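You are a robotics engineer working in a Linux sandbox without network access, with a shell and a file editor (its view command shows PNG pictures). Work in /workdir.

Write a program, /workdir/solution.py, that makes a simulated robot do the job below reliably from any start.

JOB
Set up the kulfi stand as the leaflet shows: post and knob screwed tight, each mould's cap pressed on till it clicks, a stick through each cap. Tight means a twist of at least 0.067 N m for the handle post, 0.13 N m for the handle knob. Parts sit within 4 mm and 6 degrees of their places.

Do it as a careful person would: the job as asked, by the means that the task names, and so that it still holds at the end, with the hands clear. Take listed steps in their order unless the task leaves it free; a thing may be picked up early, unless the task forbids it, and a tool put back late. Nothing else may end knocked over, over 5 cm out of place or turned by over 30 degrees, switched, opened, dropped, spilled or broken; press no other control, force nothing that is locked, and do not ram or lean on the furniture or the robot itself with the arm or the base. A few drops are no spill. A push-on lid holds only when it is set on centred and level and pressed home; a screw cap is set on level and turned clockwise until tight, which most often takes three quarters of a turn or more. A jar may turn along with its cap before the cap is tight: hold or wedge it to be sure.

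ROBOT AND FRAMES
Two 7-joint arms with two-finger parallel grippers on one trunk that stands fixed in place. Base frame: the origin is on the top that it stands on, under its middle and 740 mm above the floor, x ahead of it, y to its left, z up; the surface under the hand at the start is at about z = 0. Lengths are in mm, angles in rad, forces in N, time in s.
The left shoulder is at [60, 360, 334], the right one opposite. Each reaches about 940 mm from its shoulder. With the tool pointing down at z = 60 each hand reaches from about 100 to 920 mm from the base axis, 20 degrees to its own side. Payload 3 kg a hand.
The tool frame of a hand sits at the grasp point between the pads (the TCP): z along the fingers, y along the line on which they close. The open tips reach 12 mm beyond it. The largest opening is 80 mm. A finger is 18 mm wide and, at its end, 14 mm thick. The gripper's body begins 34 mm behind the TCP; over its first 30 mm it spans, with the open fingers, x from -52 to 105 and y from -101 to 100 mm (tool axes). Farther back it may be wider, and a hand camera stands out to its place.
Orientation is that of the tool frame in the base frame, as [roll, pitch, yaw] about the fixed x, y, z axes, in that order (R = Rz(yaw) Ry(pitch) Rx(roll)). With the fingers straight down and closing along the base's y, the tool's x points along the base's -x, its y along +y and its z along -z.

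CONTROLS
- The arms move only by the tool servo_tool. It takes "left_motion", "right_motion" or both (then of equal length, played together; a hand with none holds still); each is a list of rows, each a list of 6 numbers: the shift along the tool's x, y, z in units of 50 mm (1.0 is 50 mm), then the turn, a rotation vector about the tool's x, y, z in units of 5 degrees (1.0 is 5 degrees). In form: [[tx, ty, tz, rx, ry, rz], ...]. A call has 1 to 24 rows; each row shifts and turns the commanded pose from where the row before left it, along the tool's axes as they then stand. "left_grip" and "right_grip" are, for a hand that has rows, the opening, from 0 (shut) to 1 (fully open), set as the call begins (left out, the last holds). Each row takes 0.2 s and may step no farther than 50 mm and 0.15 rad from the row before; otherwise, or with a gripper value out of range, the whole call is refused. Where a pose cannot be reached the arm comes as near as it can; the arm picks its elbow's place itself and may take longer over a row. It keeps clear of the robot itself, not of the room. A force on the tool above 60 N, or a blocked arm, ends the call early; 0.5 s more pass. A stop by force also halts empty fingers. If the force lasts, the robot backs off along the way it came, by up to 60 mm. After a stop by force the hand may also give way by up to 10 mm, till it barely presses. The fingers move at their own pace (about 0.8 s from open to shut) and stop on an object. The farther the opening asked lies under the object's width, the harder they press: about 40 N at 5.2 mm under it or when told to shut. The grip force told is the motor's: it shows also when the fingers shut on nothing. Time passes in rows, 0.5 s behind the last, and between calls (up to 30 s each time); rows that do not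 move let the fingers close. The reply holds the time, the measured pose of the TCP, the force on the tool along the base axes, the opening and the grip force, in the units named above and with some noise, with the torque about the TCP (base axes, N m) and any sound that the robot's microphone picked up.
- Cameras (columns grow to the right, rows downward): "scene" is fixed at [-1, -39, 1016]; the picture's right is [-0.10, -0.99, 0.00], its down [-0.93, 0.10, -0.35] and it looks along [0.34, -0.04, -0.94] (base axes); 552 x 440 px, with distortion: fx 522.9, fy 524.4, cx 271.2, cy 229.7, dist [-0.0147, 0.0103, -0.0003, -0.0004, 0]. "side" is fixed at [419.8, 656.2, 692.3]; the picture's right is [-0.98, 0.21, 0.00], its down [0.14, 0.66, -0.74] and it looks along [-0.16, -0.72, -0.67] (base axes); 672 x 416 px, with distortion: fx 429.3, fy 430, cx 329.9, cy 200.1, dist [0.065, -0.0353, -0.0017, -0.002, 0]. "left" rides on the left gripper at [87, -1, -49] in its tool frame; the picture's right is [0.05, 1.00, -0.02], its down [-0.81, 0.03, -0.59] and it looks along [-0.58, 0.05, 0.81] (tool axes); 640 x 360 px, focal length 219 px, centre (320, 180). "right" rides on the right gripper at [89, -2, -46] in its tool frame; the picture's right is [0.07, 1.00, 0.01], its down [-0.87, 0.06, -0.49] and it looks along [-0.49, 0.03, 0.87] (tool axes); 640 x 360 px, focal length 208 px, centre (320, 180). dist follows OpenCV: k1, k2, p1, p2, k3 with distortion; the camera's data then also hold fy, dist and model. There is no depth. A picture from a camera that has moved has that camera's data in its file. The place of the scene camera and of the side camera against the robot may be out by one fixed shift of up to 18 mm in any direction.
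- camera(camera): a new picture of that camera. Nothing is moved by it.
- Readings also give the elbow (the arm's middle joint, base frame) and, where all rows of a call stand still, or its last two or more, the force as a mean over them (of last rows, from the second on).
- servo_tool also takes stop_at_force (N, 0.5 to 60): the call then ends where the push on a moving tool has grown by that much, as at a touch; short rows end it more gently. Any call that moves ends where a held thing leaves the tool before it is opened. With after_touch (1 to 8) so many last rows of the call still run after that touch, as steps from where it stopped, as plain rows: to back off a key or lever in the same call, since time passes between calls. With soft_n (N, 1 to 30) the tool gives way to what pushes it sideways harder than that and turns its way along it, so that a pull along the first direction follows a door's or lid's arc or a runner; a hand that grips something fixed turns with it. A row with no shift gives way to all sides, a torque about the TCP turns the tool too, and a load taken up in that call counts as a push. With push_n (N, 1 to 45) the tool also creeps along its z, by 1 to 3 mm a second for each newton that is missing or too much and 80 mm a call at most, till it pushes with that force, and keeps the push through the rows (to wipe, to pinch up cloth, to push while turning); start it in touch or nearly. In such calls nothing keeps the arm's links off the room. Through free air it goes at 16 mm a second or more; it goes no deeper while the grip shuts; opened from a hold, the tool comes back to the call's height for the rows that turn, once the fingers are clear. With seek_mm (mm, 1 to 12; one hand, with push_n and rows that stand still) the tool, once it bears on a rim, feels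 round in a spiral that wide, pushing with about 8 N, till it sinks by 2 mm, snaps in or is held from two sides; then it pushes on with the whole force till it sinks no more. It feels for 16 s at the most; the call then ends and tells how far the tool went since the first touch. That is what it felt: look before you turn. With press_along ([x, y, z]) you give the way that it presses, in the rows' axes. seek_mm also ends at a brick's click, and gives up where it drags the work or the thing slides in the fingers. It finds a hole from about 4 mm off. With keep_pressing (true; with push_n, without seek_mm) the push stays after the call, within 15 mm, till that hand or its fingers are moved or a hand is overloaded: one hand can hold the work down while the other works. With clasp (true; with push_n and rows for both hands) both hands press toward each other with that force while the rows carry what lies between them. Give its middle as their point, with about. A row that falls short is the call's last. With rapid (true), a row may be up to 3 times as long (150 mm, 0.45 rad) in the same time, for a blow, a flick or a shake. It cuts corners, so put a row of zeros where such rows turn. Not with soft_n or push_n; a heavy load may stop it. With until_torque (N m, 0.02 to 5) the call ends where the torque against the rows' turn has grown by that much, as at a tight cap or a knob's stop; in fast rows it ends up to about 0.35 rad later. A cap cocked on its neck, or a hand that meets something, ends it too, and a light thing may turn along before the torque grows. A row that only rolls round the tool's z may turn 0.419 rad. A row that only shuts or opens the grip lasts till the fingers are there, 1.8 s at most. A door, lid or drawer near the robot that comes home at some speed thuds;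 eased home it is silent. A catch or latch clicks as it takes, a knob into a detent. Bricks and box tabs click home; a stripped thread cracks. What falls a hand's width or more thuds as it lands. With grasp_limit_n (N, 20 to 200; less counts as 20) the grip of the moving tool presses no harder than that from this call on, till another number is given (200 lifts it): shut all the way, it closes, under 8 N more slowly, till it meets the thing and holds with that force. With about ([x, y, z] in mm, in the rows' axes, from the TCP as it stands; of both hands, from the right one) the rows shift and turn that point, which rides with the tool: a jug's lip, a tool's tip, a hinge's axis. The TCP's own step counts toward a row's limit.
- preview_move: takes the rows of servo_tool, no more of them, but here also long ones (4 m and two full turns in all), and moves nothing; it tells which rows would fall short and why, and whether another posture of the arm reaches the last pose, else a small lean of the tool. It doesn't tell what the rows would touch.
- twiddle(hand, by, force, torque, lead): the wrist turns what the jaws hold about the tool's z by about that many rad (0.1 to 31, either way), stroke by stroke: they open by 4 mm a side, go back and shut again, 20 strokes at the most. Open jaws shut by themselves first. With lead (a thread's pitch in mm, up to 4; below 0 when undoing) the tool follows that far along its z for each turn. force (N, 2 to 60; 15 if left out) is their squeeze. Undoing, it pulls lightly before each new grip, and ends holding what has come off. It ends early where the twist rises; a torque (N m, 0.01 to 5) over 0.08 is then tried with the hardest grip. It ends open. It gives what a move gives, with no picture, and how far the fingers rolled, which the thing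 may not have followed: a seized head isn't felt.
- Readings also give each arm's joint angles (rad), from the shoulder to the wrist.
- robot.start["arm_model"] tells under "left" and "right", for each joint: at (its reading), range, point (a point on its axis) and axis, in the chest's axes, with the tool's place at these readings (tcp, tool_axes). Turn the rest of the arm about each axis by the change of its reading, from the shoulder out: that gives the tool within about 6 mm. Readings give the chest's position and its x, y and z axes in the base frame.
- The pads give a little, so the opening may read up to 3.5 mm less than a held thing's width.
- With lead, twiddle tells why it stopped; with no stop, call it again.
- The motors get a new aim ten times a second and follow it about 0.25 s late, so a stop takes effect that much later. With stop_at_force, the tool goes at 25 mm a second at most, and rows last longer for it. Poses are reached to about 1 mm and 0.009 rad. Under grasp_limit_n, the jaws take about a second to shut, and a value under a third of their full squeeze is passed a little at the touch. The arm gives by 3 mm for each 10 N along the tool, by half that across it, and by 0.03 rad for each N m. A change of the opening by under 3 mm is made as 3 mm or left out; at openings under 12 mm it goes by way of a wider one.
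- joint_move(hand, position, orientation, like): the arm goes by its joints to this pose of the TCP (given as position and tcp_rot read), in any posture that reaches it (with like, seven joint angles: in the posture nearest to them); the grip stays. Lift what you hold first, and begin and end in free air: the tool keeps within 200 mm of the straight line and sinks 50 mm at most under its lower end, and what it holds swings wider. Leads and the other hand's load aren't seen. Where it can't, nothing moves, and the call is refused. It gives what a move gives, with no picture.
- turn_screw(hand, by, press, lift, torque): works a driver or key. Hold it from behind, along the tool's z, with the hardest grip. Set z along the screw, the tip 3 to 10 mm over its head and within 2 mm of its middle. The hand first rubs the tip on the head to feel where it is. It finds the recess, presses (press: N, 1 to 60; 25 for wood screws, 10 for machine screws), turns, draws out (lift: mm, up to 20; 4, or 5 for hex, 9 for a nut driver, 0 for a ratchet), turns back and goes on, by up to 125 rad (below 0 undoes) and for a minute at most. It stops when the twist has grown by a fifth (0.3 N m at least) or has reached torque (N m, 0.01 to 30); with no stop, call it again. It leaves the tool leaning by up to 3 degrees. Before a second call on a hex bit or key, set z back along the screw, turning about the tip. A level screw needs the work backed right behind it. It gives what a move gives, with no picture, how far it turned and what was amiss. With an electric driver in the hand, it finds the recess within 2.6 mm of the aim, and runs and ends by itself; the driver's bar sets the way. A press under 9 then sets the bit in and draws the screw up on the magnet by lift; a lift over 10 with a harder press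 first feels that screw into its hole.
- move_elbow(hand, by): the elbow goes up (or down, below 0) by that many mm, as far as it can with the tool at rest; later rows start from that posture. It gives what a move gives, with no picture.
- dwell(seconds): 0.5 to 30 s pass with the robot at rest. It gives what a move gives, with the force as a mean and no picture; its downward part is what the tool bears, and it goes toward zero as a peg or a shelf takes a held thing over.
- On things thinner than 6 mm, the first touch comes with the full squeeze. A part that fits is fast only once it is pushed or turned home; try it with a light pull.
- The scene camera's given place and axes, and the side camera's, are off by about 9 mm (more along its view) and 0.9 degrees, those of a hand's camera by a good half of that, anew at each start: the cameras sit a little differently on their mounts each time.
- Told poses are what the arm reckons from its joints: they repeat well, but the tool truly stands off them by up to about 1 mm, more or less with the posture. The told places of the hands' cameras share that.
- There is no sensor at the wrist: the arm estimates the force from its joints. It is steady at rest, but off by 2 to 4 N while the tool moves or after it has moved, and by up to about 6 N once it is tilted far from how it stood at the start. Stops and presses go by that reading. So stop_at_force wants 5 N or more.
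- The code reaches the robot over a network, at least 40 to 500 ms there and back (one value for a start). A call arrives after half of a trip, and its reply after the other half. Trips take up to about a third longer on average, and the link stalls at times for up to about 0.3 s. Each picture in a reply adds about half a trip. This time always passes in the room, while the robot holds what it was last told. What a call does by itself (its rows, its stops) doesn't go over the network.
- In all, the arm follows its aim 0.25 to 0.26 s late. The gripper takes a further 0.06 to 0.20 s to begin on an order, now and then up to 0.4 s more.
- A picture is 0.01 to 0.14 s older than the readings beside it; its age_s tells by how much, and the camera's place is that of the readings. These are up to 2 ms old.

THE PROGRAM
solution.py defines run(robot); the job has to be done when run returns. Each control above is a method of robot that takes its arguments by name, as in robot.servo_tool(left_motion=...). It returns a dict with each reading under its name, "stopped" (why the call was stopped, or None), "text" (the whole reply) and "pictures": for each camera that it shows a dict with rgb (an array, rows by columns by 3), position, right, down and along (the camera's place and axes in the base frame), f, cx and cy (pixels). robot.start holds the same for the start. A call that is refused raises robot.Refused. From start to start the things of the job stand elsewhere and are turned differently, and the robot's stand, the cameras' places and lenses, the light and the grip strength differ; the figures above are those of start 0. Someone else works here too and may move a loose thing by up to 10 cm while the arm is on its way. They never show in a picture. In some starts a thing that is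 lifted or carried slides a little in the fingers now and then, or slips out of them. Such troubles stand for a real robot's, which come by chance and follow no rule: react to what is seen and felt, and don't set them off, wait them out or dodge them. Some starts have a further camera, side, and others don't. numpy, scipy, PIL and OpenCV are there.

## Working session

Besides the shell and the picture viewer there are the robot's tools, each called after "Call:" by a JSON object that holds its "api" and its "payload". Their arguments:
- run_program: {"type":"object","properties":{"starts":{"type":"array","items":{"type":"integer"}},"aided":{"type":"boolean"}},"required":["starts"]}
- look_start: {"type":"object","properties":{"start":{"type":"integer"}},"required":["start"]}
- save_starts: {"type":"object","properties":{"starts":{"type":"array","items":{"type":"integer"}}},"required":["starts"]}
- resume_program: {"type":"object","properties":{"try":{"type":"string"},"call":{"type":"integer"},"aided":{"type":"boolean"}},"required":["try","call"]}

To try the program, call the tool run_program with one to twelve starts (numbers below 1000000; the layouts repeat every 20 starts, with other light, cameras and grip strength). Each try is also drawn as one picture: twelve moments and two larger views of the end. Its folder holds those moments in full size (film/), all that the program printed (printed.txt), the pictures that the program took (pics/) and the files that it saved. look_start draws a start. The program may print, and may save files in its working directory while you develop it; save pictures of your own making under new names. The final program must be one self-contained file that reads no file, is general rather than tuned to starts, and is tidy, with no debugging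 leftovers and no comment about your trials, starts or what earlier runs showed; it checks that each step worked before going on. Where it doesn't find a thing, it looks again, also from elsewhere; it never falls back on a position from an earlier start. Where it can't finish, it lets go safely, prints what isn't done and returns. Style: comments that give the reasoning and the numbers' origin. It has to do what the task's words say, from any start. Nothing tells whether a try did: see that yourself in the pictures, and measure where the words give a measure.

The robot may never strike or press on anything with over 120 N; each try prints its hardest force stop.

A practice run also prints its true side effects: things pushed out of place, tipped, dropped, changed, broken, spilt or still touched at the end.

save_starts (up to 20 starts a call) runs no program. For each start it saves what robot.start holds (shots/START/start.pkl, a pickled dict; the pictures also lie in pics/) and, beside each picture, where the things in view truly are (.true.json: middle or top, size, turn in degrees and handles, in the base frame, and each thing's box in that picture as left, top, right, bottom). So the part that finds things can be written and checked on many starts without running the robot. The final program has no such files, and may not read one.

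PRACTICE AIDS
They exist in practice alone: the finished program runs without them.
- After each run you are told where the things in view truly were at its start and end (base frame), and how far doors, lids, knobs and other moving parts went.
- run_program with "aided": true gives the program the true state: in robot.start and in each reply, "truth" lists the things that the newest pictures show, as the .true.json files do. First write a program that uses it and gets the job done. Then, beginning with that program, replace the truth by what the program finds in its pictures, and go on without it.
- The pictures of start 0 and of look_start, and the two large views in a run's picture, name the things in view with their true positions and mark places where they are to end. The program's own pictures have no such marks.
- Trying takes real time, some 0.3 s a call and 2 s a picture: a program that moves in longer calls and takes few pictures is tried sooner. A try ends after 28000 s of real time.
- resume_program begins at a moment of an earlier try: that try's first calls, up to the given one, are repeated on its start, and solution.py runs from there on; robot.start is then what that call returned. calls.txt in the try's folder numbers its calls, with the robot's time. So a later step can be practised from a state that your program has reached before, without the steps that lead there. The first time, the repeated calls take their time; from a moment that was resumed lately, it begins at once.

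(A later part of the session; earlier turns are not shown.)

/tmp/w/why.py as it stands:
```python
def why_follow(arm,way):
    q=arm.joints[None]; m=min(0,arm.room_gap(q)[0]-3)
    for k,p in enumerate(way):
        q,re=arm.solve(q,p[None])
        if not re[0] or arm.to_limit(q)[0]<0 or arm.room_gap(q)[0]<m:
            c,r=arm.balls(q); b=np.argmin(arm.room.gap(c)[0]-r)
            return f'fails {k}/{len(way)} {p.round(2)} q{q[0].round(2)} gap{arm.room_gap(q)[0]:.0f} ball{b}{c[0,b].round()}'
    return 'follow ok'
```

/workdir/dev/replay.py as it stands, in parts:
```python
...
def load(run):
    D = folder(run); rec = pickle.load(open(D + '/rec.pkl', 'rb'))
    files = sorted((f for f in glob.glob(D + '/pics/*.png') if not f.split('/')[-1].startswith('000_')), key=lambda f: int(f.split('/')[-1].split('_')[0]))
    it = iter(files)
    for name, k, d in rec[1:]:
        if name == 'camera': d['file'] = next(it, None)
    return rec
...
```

```bash
cd /workdir/dev; cat data.py; cat fake.py; cat replay.py; cat tr; cat /tmp/w/plan.py; cat /tmp/w/plan3.py; nproc; free -g
```

```text
import pickle, glob, json, numpy as np, cv2
KIND={'kulfi stand':'stand','kulfi mould':'mould','kulfi stick':'stick','handle post':'post','handle knob':'knob','kulfi mould cap':'cap'}
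def surveys():
    out={}
    for f in sorted(glob.glob('/workdir/runs/02[78]_start*/data.pkl')):
        n=int(f.split('start')[1].split('/')[0]); d=pickle.load(open(f,'rb')); T=[]
        for v in d:
            for t in v['truth']:
                if t['name'] in KIND and not any(u['name']==t['name'] and np.hypot(*np.subtract(u['centre'],t['centre'])[:2])<5 for u in T): T.append(dict(t,kind=KIND[t['name']]))
        out[n]=(d,T)
    return dict(sorted(out.items()))
def proj(p,X):
    d=np.asarray(X)-p['position']; z=d@p['along']; return np.array([p['cx']+p['f']*(d@p['right'])/z,p['cy']+p['f']*(d@p['down'])/z])
def crop(im,c,h,size):
    c=np.round(c).astype(int); b=cv2.copyMakeBorder(im,400,400,400,400,0)[c[1]+400-h:c[1]+400+h,c[0]+400-h:c[0]+400+h]
    return cv2.resize(b,(size,size),interpolation=cv2.INTER_CUBIC)
def sheet(ims,cols,out,gamma=0.7):
    ims=list(ims)
    while len(ims)%cols: ims.append(np.zeros_like(ims[0]))
    im=np.vstack([np.hstack(ims[i:i+cols]) for i in range(0,len(ims),cols)])
    cv2.imwrite(out,(255*(im[...,::-1]/255.)**gamma).astype(np.uint8))
def mkview(M,v,mount):
    w=M.View(v['pic'],mount); w.rgb=v['pic']['rgb']; w.tag=v['tag']; w.arm=v['arm']
    for s in (-1,1):
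        o=v['opening']/2
        c=np.array([[x,s*(o+y),z] for x in (-13,13) for y,z in ((-2,14),(18,14),(-2,-36),(32,-36))])
        w.hide(v['p']+c@v['R'].T)
    return w
def draw(M,w,parts,z=2):
    im=cv2.resize(np.nan_to_num(w.colours-15).clip(0,255).astype(np.uint8),None,fx=z,fy=z,interpolation=cv2.INTER_CUBIC)
    for p in parts:
        pts,_=M.outline(p.kind,(w.eye-p.position)@p.axes/p.scale,48)
        for q in (w.pixels(p.at(pts))+0.5)*z-0.5:
            if np.abs(q).max()<1e4: cv2.circle(im,(int(q[0]*16),int(q[1]*16)),14,(255,0,0),-1,cv2.LINE_AA,4)
    return im
"""Kinematic stand-in for the robot, to check routes offline."""
import pickle, json, glob, numpy as np
from scipy.spatial.transform import Rotation as Ro
class Fake:
    class Refused(Exception): pass
    def __init__(s, n, M):
        s.start = pickle.load(open(f'/workdir/shots/{n}/start.pkl', 'rb')); s.M = M
        s.start['truth'] = json.load(open(f'/workdir/shots/{n}/pics/000_scene.true.json'))['things']
        s.d = dict(s.start); s.a = {h: M.Arm(s, h, M.Room()) for h in ('left', 'right')}
    def camera(s, camera): return s.start
    def preview_move(s, **k): return {}
    def joint_move(s, hand, position, orientation, like):
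        s.d[hand + '_joint angles'] = like; s.a[hand].read(s.d); return s.d
    def servo_tool(s, **k):
        for h, a in s.a.items():
            for r in k.get(h + '_motion', []):
                r = np.array(r); assert np.linalg.norm(r[:3]) <= 1 and np.linalg.norm(r[3:]) * np.radians(5) <= 0.15, r
                s.d[h + '_position'] = a.position + a.axes @ r[:3] * 50
                s.d[h + '_tcp_rot'] = Ro.from_matrix(a.axes @ Ro.from_rotvec(np.radians(5 * r[3:])).as_matrix()).as_euler('xyz')
                a.read(s.d); s.d[h + '_joint angles'] = a.solve(a.joints[None], a.pose[None])[0][0]; a.read(s.d)
        return s.d
"""Feeds a recorded run's replies back to a program, or lists its pictures."""
import pickle, glob, numpy as np, cv2, types, importlib.util
def folder(run): return sorted(glob.glob(f'/workdir/runs/*{run}'))[-1]
def load(run):
    D = folder(run); rec = pickle.load(open(D + '/rec.pkl', 'rb'))
    files = sorted((f for f in glob.glob(D + '/pics/*.png') if not f.split('/')[-1].startswith('000_')), key=lambda f: int(f.split('/')[-1].split('_')[0]))
    it = iter(files)
    for name, k, d in rec[1:]:
        if name == 'camera': d['file'] = next(it, None)
    return rec
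def fill(d):
    if 'file' in d: return dict(d, pictures={c: dict(p, rgb=cv2.imread(d['file'])[..., ::-1].copy()) for c, p in d['pictures'].items()})
    return d
class Stop(BaseException): pass
class Replay:
    class Refused(Exception): pass
    def __init__(s, run, until=1e9): s.rec = load(run); s.start = s.rec[0][2]; s.i = 0; s.n = 0; s.until = until
    def __getattr__(s, name):
        def call(**k):
            if s.n >= s.until: raise Stop()
            s.i += 1; nm, kk, d = s.rec[s.i]; assert nm == name, (s.i, nm, name)
            if isinstance(d, str): raise s.Refused(d)
            s.n += 1
            return fill(d)
        return call
def module(run):
    src = open(folder(run) + '/solution.py').read().split("\n_HOOKS = ")[0]; M = types.ModuleType('old'); exec(compile(src, 'old', 'exec'), M.__dict__); return M
def state(run, until):
    M = module(run); j = M.Job(Replay(run, until))
    try: j.assemble()
    except Stop: pass
    return M, j
def views(M, run, a, b, mounts):
    """Views of calls a..b, made by module M."""
    rec = load(run); r = types.SimpleNamespace(start=rec[0][2]); arms = {h: M.Arm(r, h, M.Room()) for h in ('left', 'right')}; out = []; n = 0
    for name, k, d in rec[1:]:
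        if isinstance(d, str): continue
        n += 1
        for h, arm in arms.items():
            if h + '_joint angles' in d: arm.read(d)
        if name == 'camera' and a <= n <= b and k['camera'] in arms:
            arm = arms[k['camera']]; arm.mount = mounts[arm.name]; r.camera = lambda camera, d=d: fill(d)
            v = arm.view(); v.n = n; v.truth = d.get('truth'); v.pose = arm.pose; v.arm = arm.name; out.append(v)
    return out
#!/bin/bash
# tr RUNPREFIX [pattern] [cols]
for D in /workdir/runs/$1*; do echo "== $(basename $D) $(tail -1 $D/log.txt)"; grep -E "${2:-TROUBLE|joints off|says no|REFUSED|thud|push_cap|turn_stand}" $D/log.txt | sed 's/  */ /g; s/\[ /[/g; s/ \]/]/g' | cut -c1-${3:-170} | awk '{k=$3$4$5$6$7$8; if (c[k]++<2) print}' | head -${4:-12}; done
import sys, time; sys.path.insert(0,'/workdir/dev')
import numpy as np, lib as M, fake
np.set_printoptions(precision=2, suppress=True, linewidth=200)
K={'kulfi mould':M.MOULD,'kulfi stick':M.STICK,'handle post':M.POST,'handle knob':M.KNOB,'kulfi mould cap':M.CAP}
def setup(n):
    r=fake.Fake(n,M); j=M.Job(r); T=r.start['truth']
    st=[t for t in T if t['name']=='kulfi stand'][0]; s=st['size'][0]/179
    j.scale[:]=s; j.stand.place[:]=[*st['centre'][:2],st['centre'][2]-33.5*s,0,0,np.radians(st['yaw'])]
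    j.room.anchor(j.stand.position*[1,1,0],np.radians(st['yaw']+90))
    j.loose=[M.Part(K[t['name']],np.array(t['centre'])-M.UP*s*K[t['name']].height/2,j.scale) for t in T if t['name'] in K]
    return j
if __name__=='__main__':
  for n in map(int,sys.argv[1:]):
    j=setup(n)
    for kind in (M.POST,M.KNOB):
        ps=[p for p in j.loose if p.kind is kind]
        if not ps: print(n,kind.name,'not in truth'); continue
        p=ps[0]; t=time.time()
        try:
            j.use(j.left); j.look(j.left,p.position); r=j.choose_grasp(j.left,p,[j.left.view()])
        except M.Trouble as e: r=e
        print(n,kind.name,p.position,'r',round(M.span(p.position-j.left.base)),r,round(time.time()-t,1))
        j.loose.remove(p); j.fitted[kind,0]=M.Part(kind,j.seat_foot(kind,0),j.scale,j.stand)
from plan import *
import pickle
CAPS=pickle.load(open('/workdir/dev/caps.pkl','rb')); L=pickle.load(open('/workdir/dev/layouts.pkl','rb'))
CAPS[3].append(np.array([130.,-560]))
class V:
    def __init__(s,arm): s.eye=arm.position+arm.axes@M.EYE
M.Job.view=lambda s,arm: V(arm); M.spot=lambda *a: []; M.Job.note=lambda *a: None; M.Job.track_stand=lambda *a: 0; M.darkness_beside=lambda *a: 0
import os; exec(open('/tmp/w/why.py').read())
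if os.environ.get('WHY'):
    cr=M.Job.can_reach; pl=M.Arm.play; seen=set()
    def can_reach(j,arm,pose,op,cols):
        r=cr(j,arm,pose,op,cols)
        if not r and (key:=(arm.name,tuple(pose[:2].round(-1)),pose[4])) not in seen:
            seen.add(key); h=arm.hover(pose,30); way=np.r_[arm.way_to(h,j.travel_height(arm)),M.line(h,pose,12)]; c=M.clearance(way,op,cols)
            print('  ',arm.name,pose,'clear',c.min().round(1),way[c.argmin()],why_follow(arm,way))
        return r
    def play(arm,poses,*a,**k):
        if not arm.can_follow(poses): print('PLAY',arm.name,why_follow(arm,poses))
        return pl(arm,poses,*a,**k)
    M.Job.can_reach=can_reach; M.Arm.play=play
for n in map(int,sys.argv[1:]):
    j=setup(n); s=j.scale[0]; t=time.time(); out=[]
    j.loose=[M.Part(K[u['name']],np.r_[u['centre'][:2],j.counter+(8 if u['kind'] in ('stick','mould','post') else 0)],j.scale) for u in L[n] if u['kind'] not in ('stand','cap')]+[M.Part(M.CAP,np.r_[c,j.counter+8],j.scale) for c in CAPS[n]]
    for kind in M.HANDLING:
        tries=0
        while j.free_seats(kind) and any(p.kind is kind for p in j.loose):
            try:
                arm,p=j.choose_part(kind); j.failures.append((arm,p.position)); views=j.survey(arm,p.at(M.UP*kind.height/2)); pose,ok=j.choose_grasp(arm,p,views)
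                if not ok:
                    if (M.KNOB,0) in j.fitted: j.turn_stand(arm,kind)
                    raise M.Trouble(f'turn {kind.name} {arm.name} {pose} {j.free_seats(kind)}')
                g=M.clearance([pose],p.width+12,j.obstacles(p))[0]
                arm.travel(arm.hover(pose,30),j.travel_height(arm)); arm.move(pose); j.loose.remove(p); arm.held=p.held_by(arm); arm.move(arm.hover(pose,28)); arm.rise(j.travel_height(arm))
                seat,home=j.bring(arm); g2=M.clearance([home],p.width+6,j.obstacles())[0]; arm.held=None
                j.fitted[kind,seat]=M.Part(kind,j.seat_foot(kind,seat),j.scale,j.stand); nv=len(j.inspect(arm)); tries=0
                if kind in M.TIGHT or g<6 or g2<2.5 or len(views)<3 or nv<2: out.append(f'{kind.name} {arm.name[0]} {pose[4]} g{g:.0f}/{g2:.0f} v{len(views)}{nv}')
                if kind in M.TIGHT: a,pose,st=j.over_handle(kind); a.move(M.shifted(pose,up=50)); out.append(f'T{a.name[0]}{st:.1f}')
            except M.Trouble as e:
                import traceback; out.append(f'!{e} {[f.name for f in traceback.extract_tb(e.__traceback__)][1:3]}{e.__traceback__.tb_lineno}'); tries+=1
                for a in j.arms: a.held=None
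                if tries>2: break
    print(n,round(time.time()-t),'; '.join(out),flush=True)
2
               total        used        free      shared  buff/cache   available
Mem:               3           0           3           0           0           3
Swap:              0           0           0
```

View /workdir/start0/pics/000_scene.png

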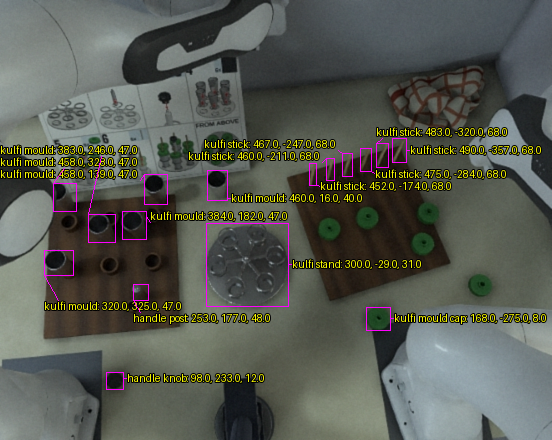

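```bash
cd /workdir/dev; cat > /tmp/w/st.py <<'E'
import pickle,glob,json,numpy as np
np.set_printoptions(precision=0,suppress=True,linewidth=200)
for d in sorted(glob.glob('/workdir/shots/*'),key=lambda d:int(d.split('/')[-1])):
    n=int(d.split('/')[-1])
    if not (n<20 or n>=120): continue
    s=pickle.load(open(d+'/start.pkl','rb'))
    T=[t for f in glob.glob(d+'/pics/*.true.json') for t in json.load(open(f))['things'] if t['name']=='kulfi stand']
    print(n,np.array(s['left_position']),np.round(s['left_tcp_rot'][2],1),np.array(s['right_position']),np.round(s['right_tcp_rot'][2],1),np.array(s['pictures']['scene']['position']),np.array(T[0]['centre']) if T else None, round(T[0]['yaw']+90) if T else '', 'side' in s['pictures'])
E
python3 /tmp/w/st.py
```

```text
0 [629. -30. 265.] -3.1 [ 357. -489.  262.] 3.1 [  -1.  -39. 1016.] [300. -29.  31.] 4 True
1 [484. -22. 241.] -3.1 [ 354. -496.  329.] -3.1 [  39. -130. 1003.] [318. -63.  26.] 0 True
2 [543. -23. 316.] 3.1 [ 317. -462.  323.] 3.1 [ -21. -152. 1084.] [286.  14.  33.] 4 True
3 [558. -45. 340.] -3.1 [ 408. -460.  328.] 3.1 [  67.  -91. 1064.] [ 285. -160.   30.] -6 True
4 [556.  67. 263.] 3.1 [ 489. -373.  245.] 3.1 [  -7.  -48. 1100.] [285. 110.  32.] 2 True
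5 [575. -61. 316.] -3.1 [ 374. -457.  297.] -3.1 [  70.  -64. 1073.] [312. -74.  31.] 0 True
6 [536. 161. 290.] -3.1 [ 585. -263.  240.] 3.1 [ 135.   66. 1071.] [285. 164.  22.] 9 True
7 [ 552. -107.  294.] 3.1 [ 376. -517.  338.] -3.1 [ -96. -150. 1054.] [319. -58.  29.] 2 True
8 [ 550. -100.  312.] 3.1 [ 328. -419.  316.] 3.1 [-92.  -8. 860.] [ 247. -119.   27.] 14 True
9 [566. -56. 276.] 3.1 [ 386. -405.  287.] 3.1 [ -58. -112. 1001.] [266.  68.  31.] -7 True
10 [562. -68. 239.] 3.1 [ 355. -460.  324.] 3.1 [  69.   48. 1032.] [321.  37.  29.] -2 True
11 [563. -44. 264.] -3.1 [ 383. -344.  338.] 3.1 [ -12.  -44. 1012.] [297.  95.  29.] -6 True
12 [ 550. -102.  303.] -3.1 [ 453. -496.  265.] -3.1 [   5.  -83. 1063.] [ 338. -106.   31.] 11 True
13 [485.  15. 302.] -3.1 [ 379. -414.  247.] -3.1 [  12.  -85. 1045.] [286.  90.  34.] -3 True
14 [552. -94. 277.] -3.1 [ 320. -430.  314.] -3.1 [  35.  -46. 1048.] [303. -41.  29.] 10 True
15 [572. -84. 324.] 3.1 [ 316. -409.  326.] -3.1 [  88. -192. 1073.] [275. -72.  23.] 31 True
16 [631. 146. 270.] -3.1 [ 562. -373.  339.] -3.1 [ 193.  -17. 1113.] [318. 122.  30.] 2 True
17 [603. -30. 324.] -3.1 [ 442. -460.  278.] 3.1 [  74.  -60. 1029.] [293.  -3.  28.] 3 True
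18 [573.  62. 328.] -3.1 [ 518. -428.  245.] 3.1 [  -5. -149. 1059.] [290.  86.  31.] -7 True
19 [555.  17. 323.] -3.1 [ 379. -397.  264.] -3.1 [-139.  -68. 1290.] [328.  28.  25.] -4 True
120 [ 539. -100.  318.] -3.1 [ 398. -525.  277.] 3.1 [  39. -136. 1041.] [300. -29.  31.] 4 True
121 [558. -18. 270.] 3.1 [ 387. -549.  253.] -3.1 [  72. -202. 1017.] [318. -63.  26.] 0 True
122 [558. -45. 259.] 3.1 [ 408. -500.  240.] -3.1 [  64. -263. 1092.] [286.  14.  33.] 4 True
123 [ 550. -102.  333.] -3.1 [ 444. -496.  342.] 3.1 [  30.  -55. 1050.] [ 285. -160.   30.] -6 True
124 [557.  57. 346.] -3.1 [ 493. -383.  279.] 3.1 [-115. -152. 1060.] [285. 110.  32.] 2 True
125 [634. -33. 266.] 3.1 [ 332. -436.  342.] -3.1 [-84. -16. 867.] [312. -74.  31.] 0 True
126 [550. 161. 286.] -3.1 [ 494. -301.  265.] -3.1 [  72. -190.  990.] [285. 164.  22.] 9 True
127 [582. -16. 245.] 3.1 [ 346. -515.  330.] 3.1 [  37.  -82. 1100.] [319. -58.  29.] 2 True
128 [485. -16. 308.] -3.1 [ 368. -562.  240.] -3.1 [-260.  261.  810.] [ 247. -119.   27.] 14 True
129 [557. -51. 348.] 3.1 [ 343. -402.  283.] -3.1 [ 120. -143. 1031.] [266.  68.  31.] -7 True
130 [598. -18. 237.] 3.1 [ 412. -469.  250.] 3.1 [  51. -151. 1016.] [321.  37.  29.] -2 True
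131 [558. -42. 308.] -3.1 [ 488. -408.  332.] -3.1 [ 177.  -64. 1117.] [297.  95.  29.] -6 True
132 [565. -78. 254.] -3.1 [ 390. -547.  248.] -3.1 [  49.  -45. 1064.] [ 338. -106.   31.] 11 True
133 [556.  59. 301.] 3.1 [ 397. -326.  286.] 3.1 [  97.    7. 1042.] [286.  90.  34.] -3 True
134 [607. -65. 261.] -3.1 [ 365. -564.  242.] -3.1 [ -48. -132. 1018.] [303. -41.  29.] 10 True
135 [558. -47. 339.] -3.1 [ 408. -510.  315.] 3.1 [  25.  -70. 1062.] [275. -72.  23.] 31 True
136 [552.  94. 328.] -3.1 [ 365. -319.  337.] -3.1 [-37.  10. 986.] [318. 122.  30.] 2 True
137 [ 539. -103.  310.] 3.1 [ 352. -531.  303.] 3.1 [  -8. -191. 1022.] [293.  -3.  28.] 3 True
138 [528.  -7. 292.] -3.1 [ 361. -389.  332.] 3.1 [   3.    8. 1027.] [290.  86.  31.] -7 True
139 [632. -12. 302.] -3.1 [ 501. -448.  333.] -3.1 [-83.  -5. 866.] [328.  28.  25.] -4 True
```

```bash
cd /workdir/dev; cat calls.py; cat tw.py; cat stat.py; grep -n -E "push_cap|snap|> add cap" ../runs/032_start48/log.txt | head -30
```

```text
import sys; sys.path.insert(0,'/workdir/dev')
import numpy as np, replay
np.set_printoptions(precision=2,suppress=True,linewidth=250)
run,a,b=sys.argv[1],int(sys.argv[2]),int(sys.argv[3]); n=0
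for name,k,d in replay.load(run)[1:]:
    if isinstance(d,str): continue
    n+=1
    if a<=n<=b:
        h=k.get('hand') or k.get('camera') or ('left' if 'left_motion' in k else 'right')
        if name=='camera': print(n,'camera',d['file'].split('/')[-1])
        elif name=='preview_move': print(n,'preview',d['text'][-150:].replace('\n',' ') if 'short' in d['text'] else '')
        else: print(n,name[:5],h[0],len(k.get(h+'_motion',[])),*[f'{x[-4:]}={v:.2f}' for x,v in k.items() if isinstance(v,(int,float))],'p',d[h+'_position'],'F',d[h+'_ft_force'],'o',d[h+'_opening'],d[h+'_finger_force'],*(['q',np.array(d[h+'_joint angles'])] if len(sys.argv)>4 else []),'STOP' if d['stopped'] else '',d.get('heard',''))
import sys,glob,re,numpy as np
for D in sorted(glob.glob(f'/workdir/runs/{sys.argv[1]}*')):
    out=[];pend=None;stop=''
    for l in open(D+'/log.txt'):
        if m:=re.search(r'> tighten (\w+)',l): out.append(f'\n   {m[1]} y{yaw}'); pend=None; on=1
        if 'torque grew' in l: stop='S'
        if m:=re.search(r'< track_stand \(V,V\) = \S+ \[([^]]*)\]',l):
            yaw=round(float(m[1].split()[-1]))
            if out and on: out.append(f'y{yaw}'); on=0
        if m:=re.search(r'< mean_twist (\d) = (\S+) z (\S+) yaw (\S+) push (\S+)',l):
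            if pend is None: pend=m
            else: out.append(f"{'C' if m[1]!='1' else stop}[{float(pend[4]):.1f} {float(pend[2]):.2f}/{float(m[2]):.2f} {float(pend[5])-float(m[5]):.0f}N]"); pend=None; stop=''
    if out: print(D.split('_')[-1],*out)
import sys,glob,re,numpy as np
np.set_printoptions(precision=1,suppress=True,linewidth=200)
num=lambda s:np.array(s.split(),float)
for D in sorted(glob.glob(f'/workdir/runs/{sys.argv[1]}*')):
    sl=[];errs={};low={};leans={};kind=None;tw=[];lk={};ne={}
    for l in open(D+'/log.txt'):
        if m:=re.search(r'> add (\w+)',l): kind=m[1]
        if m:=re.search(r'< take .* held \[([^]]*)\]',l): h=num(m[1])
        if m:=re.search(r'^\[(\d+) .*< bring .*,\[([^]]*)\]\) held \[([^]]*)\]',l):
            d=num(m[3])-h; leans.setdefault(kind,[]).append(round(num(m[2])[4],1))
            if np.abs(d[:3]).max()>2.5 or abs(d[4])>3: sl.append(f'{m[1]}{kind}{d[[0,1,2,4]]}')
        if m:=re.search(r'< add (\w+) = ([-.\d]+) off \[([^]]*)\]',l): errs.setdefault(m[1],[]).append(num(m[3])); lk.setdefault(m[1],[]).append(float(m[2]))
        if m:=re.search(r'< lower .* = ([-.\d]+)',l): low.setdefault(kind,[]).append(float(m[1]))
        if m:=re.search(r'< mean_twist 4 = ([-.\d]+)',l): tw.append(float(m[1]))
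        if m:=re.search(r'< nearest (\w+).* ([.\d]+) err\[([^]]*)\]',l): ne.setdefault(m[1],[]).append(num(m[3]))
    print(D.split('_')[-1],'slides',*sl,'| twist',np.round(np.array(tw[::2][:len(tw)//2])-tw[1::2],2).tolist(),'| low',*[f'{k[0]}{min(v):.1f}..{max(v):.1f}' for k,v in low.items()],'| off',*[f'{k[0]}{np.abs(v).max(0)}{min(lk[k])}' for k,v in errs.items() if k[0] in 'mcs'],'| lean',*[f'{k[0]}{max(v)}' for k,v in leans.items()],'| loose',*[f'{k[0]}{np.abs(v).max(0)}' for k,v in ne.items() if np.abs(v).max()>2])
179:[689 1083s] > add cap
193:[757 1176s] > push_cap right [243.53 -56.79  94.06   0.64   0.22]
196:[766 1190s]    heard: snap
199:[774 1200s] > add cap
210:[809 1250s]    heard: snap
213:[821 1265s] > add cap
224:[861 1321s] > push_cap right [191.62 -89.84  96.41   1.64   0.31]
227:[871 1337s]    heard: snap
230:[879 1346s] > add cap
241:[919 1402s] > push_cap right [300.71 -83.7   96.53   1.64   0.33]
244:[927 1415s]    heard: snap
247:[935 1424s] > add cap
258:[971 1474s]    heard: snap
261:[982 1489s] > add cap
272:[1020 1545s]    heard: snap
```

```bash
cd /workdir/dev; python3 calls.py 032_start48 852 872; grep -n "< bring" ../runs/032_start48/log.txt | sed -n 11p; python3 tw.py 032 | cut -c1-420 | head -24
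```

```text
852 servo r 2 p [192.0, -89.6, 113.4] F [0.4, -0.1, 1.0] o 47.6 56.2  
853 servo r 2 p [191.7, -89.4, 112.5] F [1.9, 0.2, 0.3] o 47.6 55.8  
854 servo r 2 p [191.5, -90.7, 113.5] F [2.2, -0.1, -1.0] o 47.6 55.9  
855 servo r 8 orce=7.00 p [191.5, -88.0, 98.1] F [2.6, -1.9, 0.6] o 47.6 56.7 STOP 
856 servo r 5 p [192.0, -87.5, 97.4] F [2.1, -0.6, 15.7] o 47.6 57.2  
857 servo r 5 p [192.0, -86.1, 97.0] F [1.1, -1.5, 29.0] o 47.6 56.8  
858 servo r 5 p [191.9, -85.8, 96.8] F [-0.7, -5.6, 39.5] o 47.6 56.5  
859 servo r 3 p [191.6, -87.9, 97.7] F [2.6, 0.5, 7.1] o 47.6 55.8  
860 servo r 1 grip=0.67 p [191.1, -89.3, 96.7] F [0.3, -1.2, 0.7] o 53.6 0.0  
861 servo r 3 p [191.5, -90.1, 141.2] F [1.3, 0.8, 1.5] o 53.6 0.1  
862 servo r 2 p [191.8, -89.2, 132.4] F [2.5, -0.7, 0.9] o 53.6 0.0  
863 servo r 2 p [191.3, -90.1, 131.1] F [0.8, -1.0, 1.0] o 53.6 0.0  
864 servo r 2 p [191.6, -89.4, 131.1] F [-0.1, -0.1, -0.2] o 53.6 0.1  
865 servo r 1 grip=0.00 p [191.6, -89.5, 131.9] F [0.3, 0.6, 0.0] o 0.0 44.5  
866 servo r 9 orce=7.00 p [192.2, -89.4, 112.9] F [0.9, -0.1, 2.6] o 0.0 44.8 STOP 
867 servo r 4 p [192.5, -88.8, 112.5] F [0.6, 1.5, 8.8] o 0.0 44.6  
868 servo r 4 p [192.4, -88.1, 112.4] F [0.9, 0.8, 16.1] o 0.0 44.0  
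869 servo r 4 p [192.5, -86.5, 112.3] F [1.8, 1.1, 24.6] o 0.0 44.6  
870 servo r 4 p [192.7, -85.2, 111.5] F [0.4, -0.4, 33.4] o 0.0 44.5  
871 servo r 4 p [192.9, -85.6, 111.0] F [-1.3, -1.0, 39.3] o 0.0 44.1  snap
872 servo r 6 p [191.5, -89.5, 142.5] F [1.5, -0.9, 0.3] o 0.0 44.0  
221:[854 1309s] < bring right = (2,[191.62 -89.84  96.41   1.64   0.31]) held [-4.    0.36 16.84 -0.01  1.03 -0.  ]
start40 
   post y34 [-4.2 0.02/0.08 17N] [-4.2 -0.08/-0.02 17N] [-4.2 0.05/-0.05 20N] [-4.2 0.00/0.03 19N] [-4.2 0.02/0.06 17N] [-4.2 0.14/0.02 18N] S[-0.7 0.03/-0.05 1N] C[0.3 0.27/0.02 15N] y31 
   knob y31 [-4.1 0.09/-0.04 14N] [-4.1 -0.09/0.14 14N] [-4.1 0.01/0.04 14N] [-4.1 0.06/0.01 16N] [-4.1 0.06/0.09 14N] [-4.1 -0.03/-0.03 15N] [-4.1 -0.02/-0.04 15N] [-4.2 0.04/-0.03 16N] [-4.2 0.03/-0.01 18N] S[-0.2 0.08/-0.07 2N] C[0.3 0.37/-0.10 11N] y30
start41 
   post y30 [-4.2 -0.01/-0.01 16N] [-4.2 0.07/0.05 14N] [-4.2 -0.03/-0.06 15N] [-4.2 0.05/-0.05 14N] [-4.2 -0.03/-0.09 14N] S[-1.5 -0.05/-0.04 2N] C[0.2 0.15/-0.07 12N] y12 
   knob y12 [-4.2 -0.05/-0.05 13N] [-4.2 0.06/0.08 12N] [-4.2 0.01/-0.04 14N] [-4.2 0.03/0.03 14N] [-4.2 -0.10/-0.10 13N] [-4.2 -0.13/-0.12 12N] [-4.2 0.01/-0.07 12N] S[-0.4 -0.15/-0.11 1N] C[0.3 0.34/0.02 13N] y-16
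start42 
   post y34 [-4.1 -0.05/-0.13 14N] [-4.1 0.01/0.02 16N] [-4.1 0.07/-0.04 16N] [-4.1 0.02/-0.05 16N] [-4.1 0.02/0.05 15N] [-4.1 0.11/0.04 27N] S[0.2 0.09/0.04 1N] C[0.3 0.22/-0.03 18N] y17 
   knob y17 [-4.1 0.05/-0.01 12N] [-4.1 0.12/0.07 14N] [-4.1 -0.09/0.03 13N] [-4.1 0.02/0.02 13N] [-4.1 0.11/0.03 14N] [-4.1 0.08/0.07 12N] [-4.1 0.06/-0.03 14N] [-4.1 0.08/0.00 14N] S[-2.9 -0.11/-0.08 2N] C[0.3 0.37/-0.07 16N] y-4
start43 
   post y24 [-4.3 0.06/-0.04 14N] [-4.3 0.21/0.20 13N] [-4.3 0.19/0.14 13N] S[-0.5 0.08/-0.05 1N] C[0.1 -0.11/-0.12 14N] [-4.3 0.00/0.02 20N] [-4.3 0.10/0.17 18N] S[-1.7 0.26/0.21 -0N] C[0.1 0.59/0.11 18N] y24 
   knob y24 [-4.3 0.12/0.14 12N] [-4.3 0.15/0.23 14N] S[-0.8 0.20/0.08 1N] C[0.1 0.25/0.23 13N] [-4.3 0.10/0.06 18N] [-4.3 0.11/0.07 19N] [-4.3 0.14/0.10 19N] [-4.3 0.33/0.22 20N] [-4.3 0.31/0.22 19N] [-4.3 0.04/0.09 16N] S[-1.0 0.05/0.07 0N] C[0.1 0.96/0.02 16N] y8
start44 
   post y33 [-4.0 0.16/0.03 16N] [-4.0 0.13/0.07 14N] [-4.0 0.05/0.05 14N] [-4.0 0.02/0.02 15N] S[-2.4 0.09/0.05 0N] C[0.4 0.52/0.14 16N] y25 
   knob y25 [-4.0 0.07/0.02 18N] [-4.0 0.13/0.12 18N] [-4.0 0.12/0.11 16N] [-4.0 0.08/0.06 17N] [-4.0 0.11/0.11 15N] [-4.0 0.08/0.05 16N] S[-3.6 0.08/0.02 -0N] C[0.4 0.67/0.15 17N] y4
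start48 
   post y44 [-4.3 -0.09/-0.17 14N] [-4.3 -0.10/-0.06 14N] [-4.3 0.08/0.09 12N] [-4.3 -0.01/-0.06 14N] S[-3.7 0.00/0.04 2N] C[0.1 0.52/0.09 15N] y43 
   knob y43 y43 [-4.3 -0.05/-0.06 13N] [-4.3 0.09/0.10 15N] [-4.3 -0.05/-0.11 12N] [-4.3 0.05/0.01 16N] [-4.3 0.15/0.09 11N] [-4.3 -0.09/-0.16 16N] S[-2.0 -0.03/0.04 3N] C[0.1 0.03/0.09 15N] [-4.3 0.09/0.05 22N] [-4.3 0.02/0.01 23N] S[-2.5 0.09/0.09 0N] C[0.1 0.65/-0.13 17N]
start49 
   post y22 [-4.1 -0.05/-0.24 14N] C[0.3 -0.11/-0.20 17N] [-4.1 -0.20/-0.10 19N] [-4.1 -0.20/-0.16 20N] [-4.1 -0.18/-0.21 20N] S[-2.9 -0.10/-0.18 4N] 
   post y22 S[0.4 -0.17/-0.17 2N] C[0.3 0.12/-0.17 15N] y23 
   knob y23 [-0.4 -0.10/0.01 11N] [-0.4 0.05/-0.14 13N] C[4.0 0.15/0.00 12N] [-0.4 -0.02/-0.02 20N] [-0.4 0.03/-0.15 19N] C[4.0 0.02/-0.04 19N] [-0.4 -0.02/-0.05 26N] [-0.4 -0.16/-0.34 29N] C[4.0 -0.03/0.05 24N] S[3.8 -0.14/-0.15 1N] C[4.0 -0.03/-0.24 28N] y22
start50 
   post y28 [-4.0 -0.04/-0.17 15N] [-4.0 0.04/-0.09 16N] [-4.0 -0.08/-0.05 16N] [-4.0 0.05/0.05 19N] [-4.0 -0.06/-0.16 22N] S[0.5 0.08/0.00 1N] C[0.4 0.07/-0.20 14N] y26 
```

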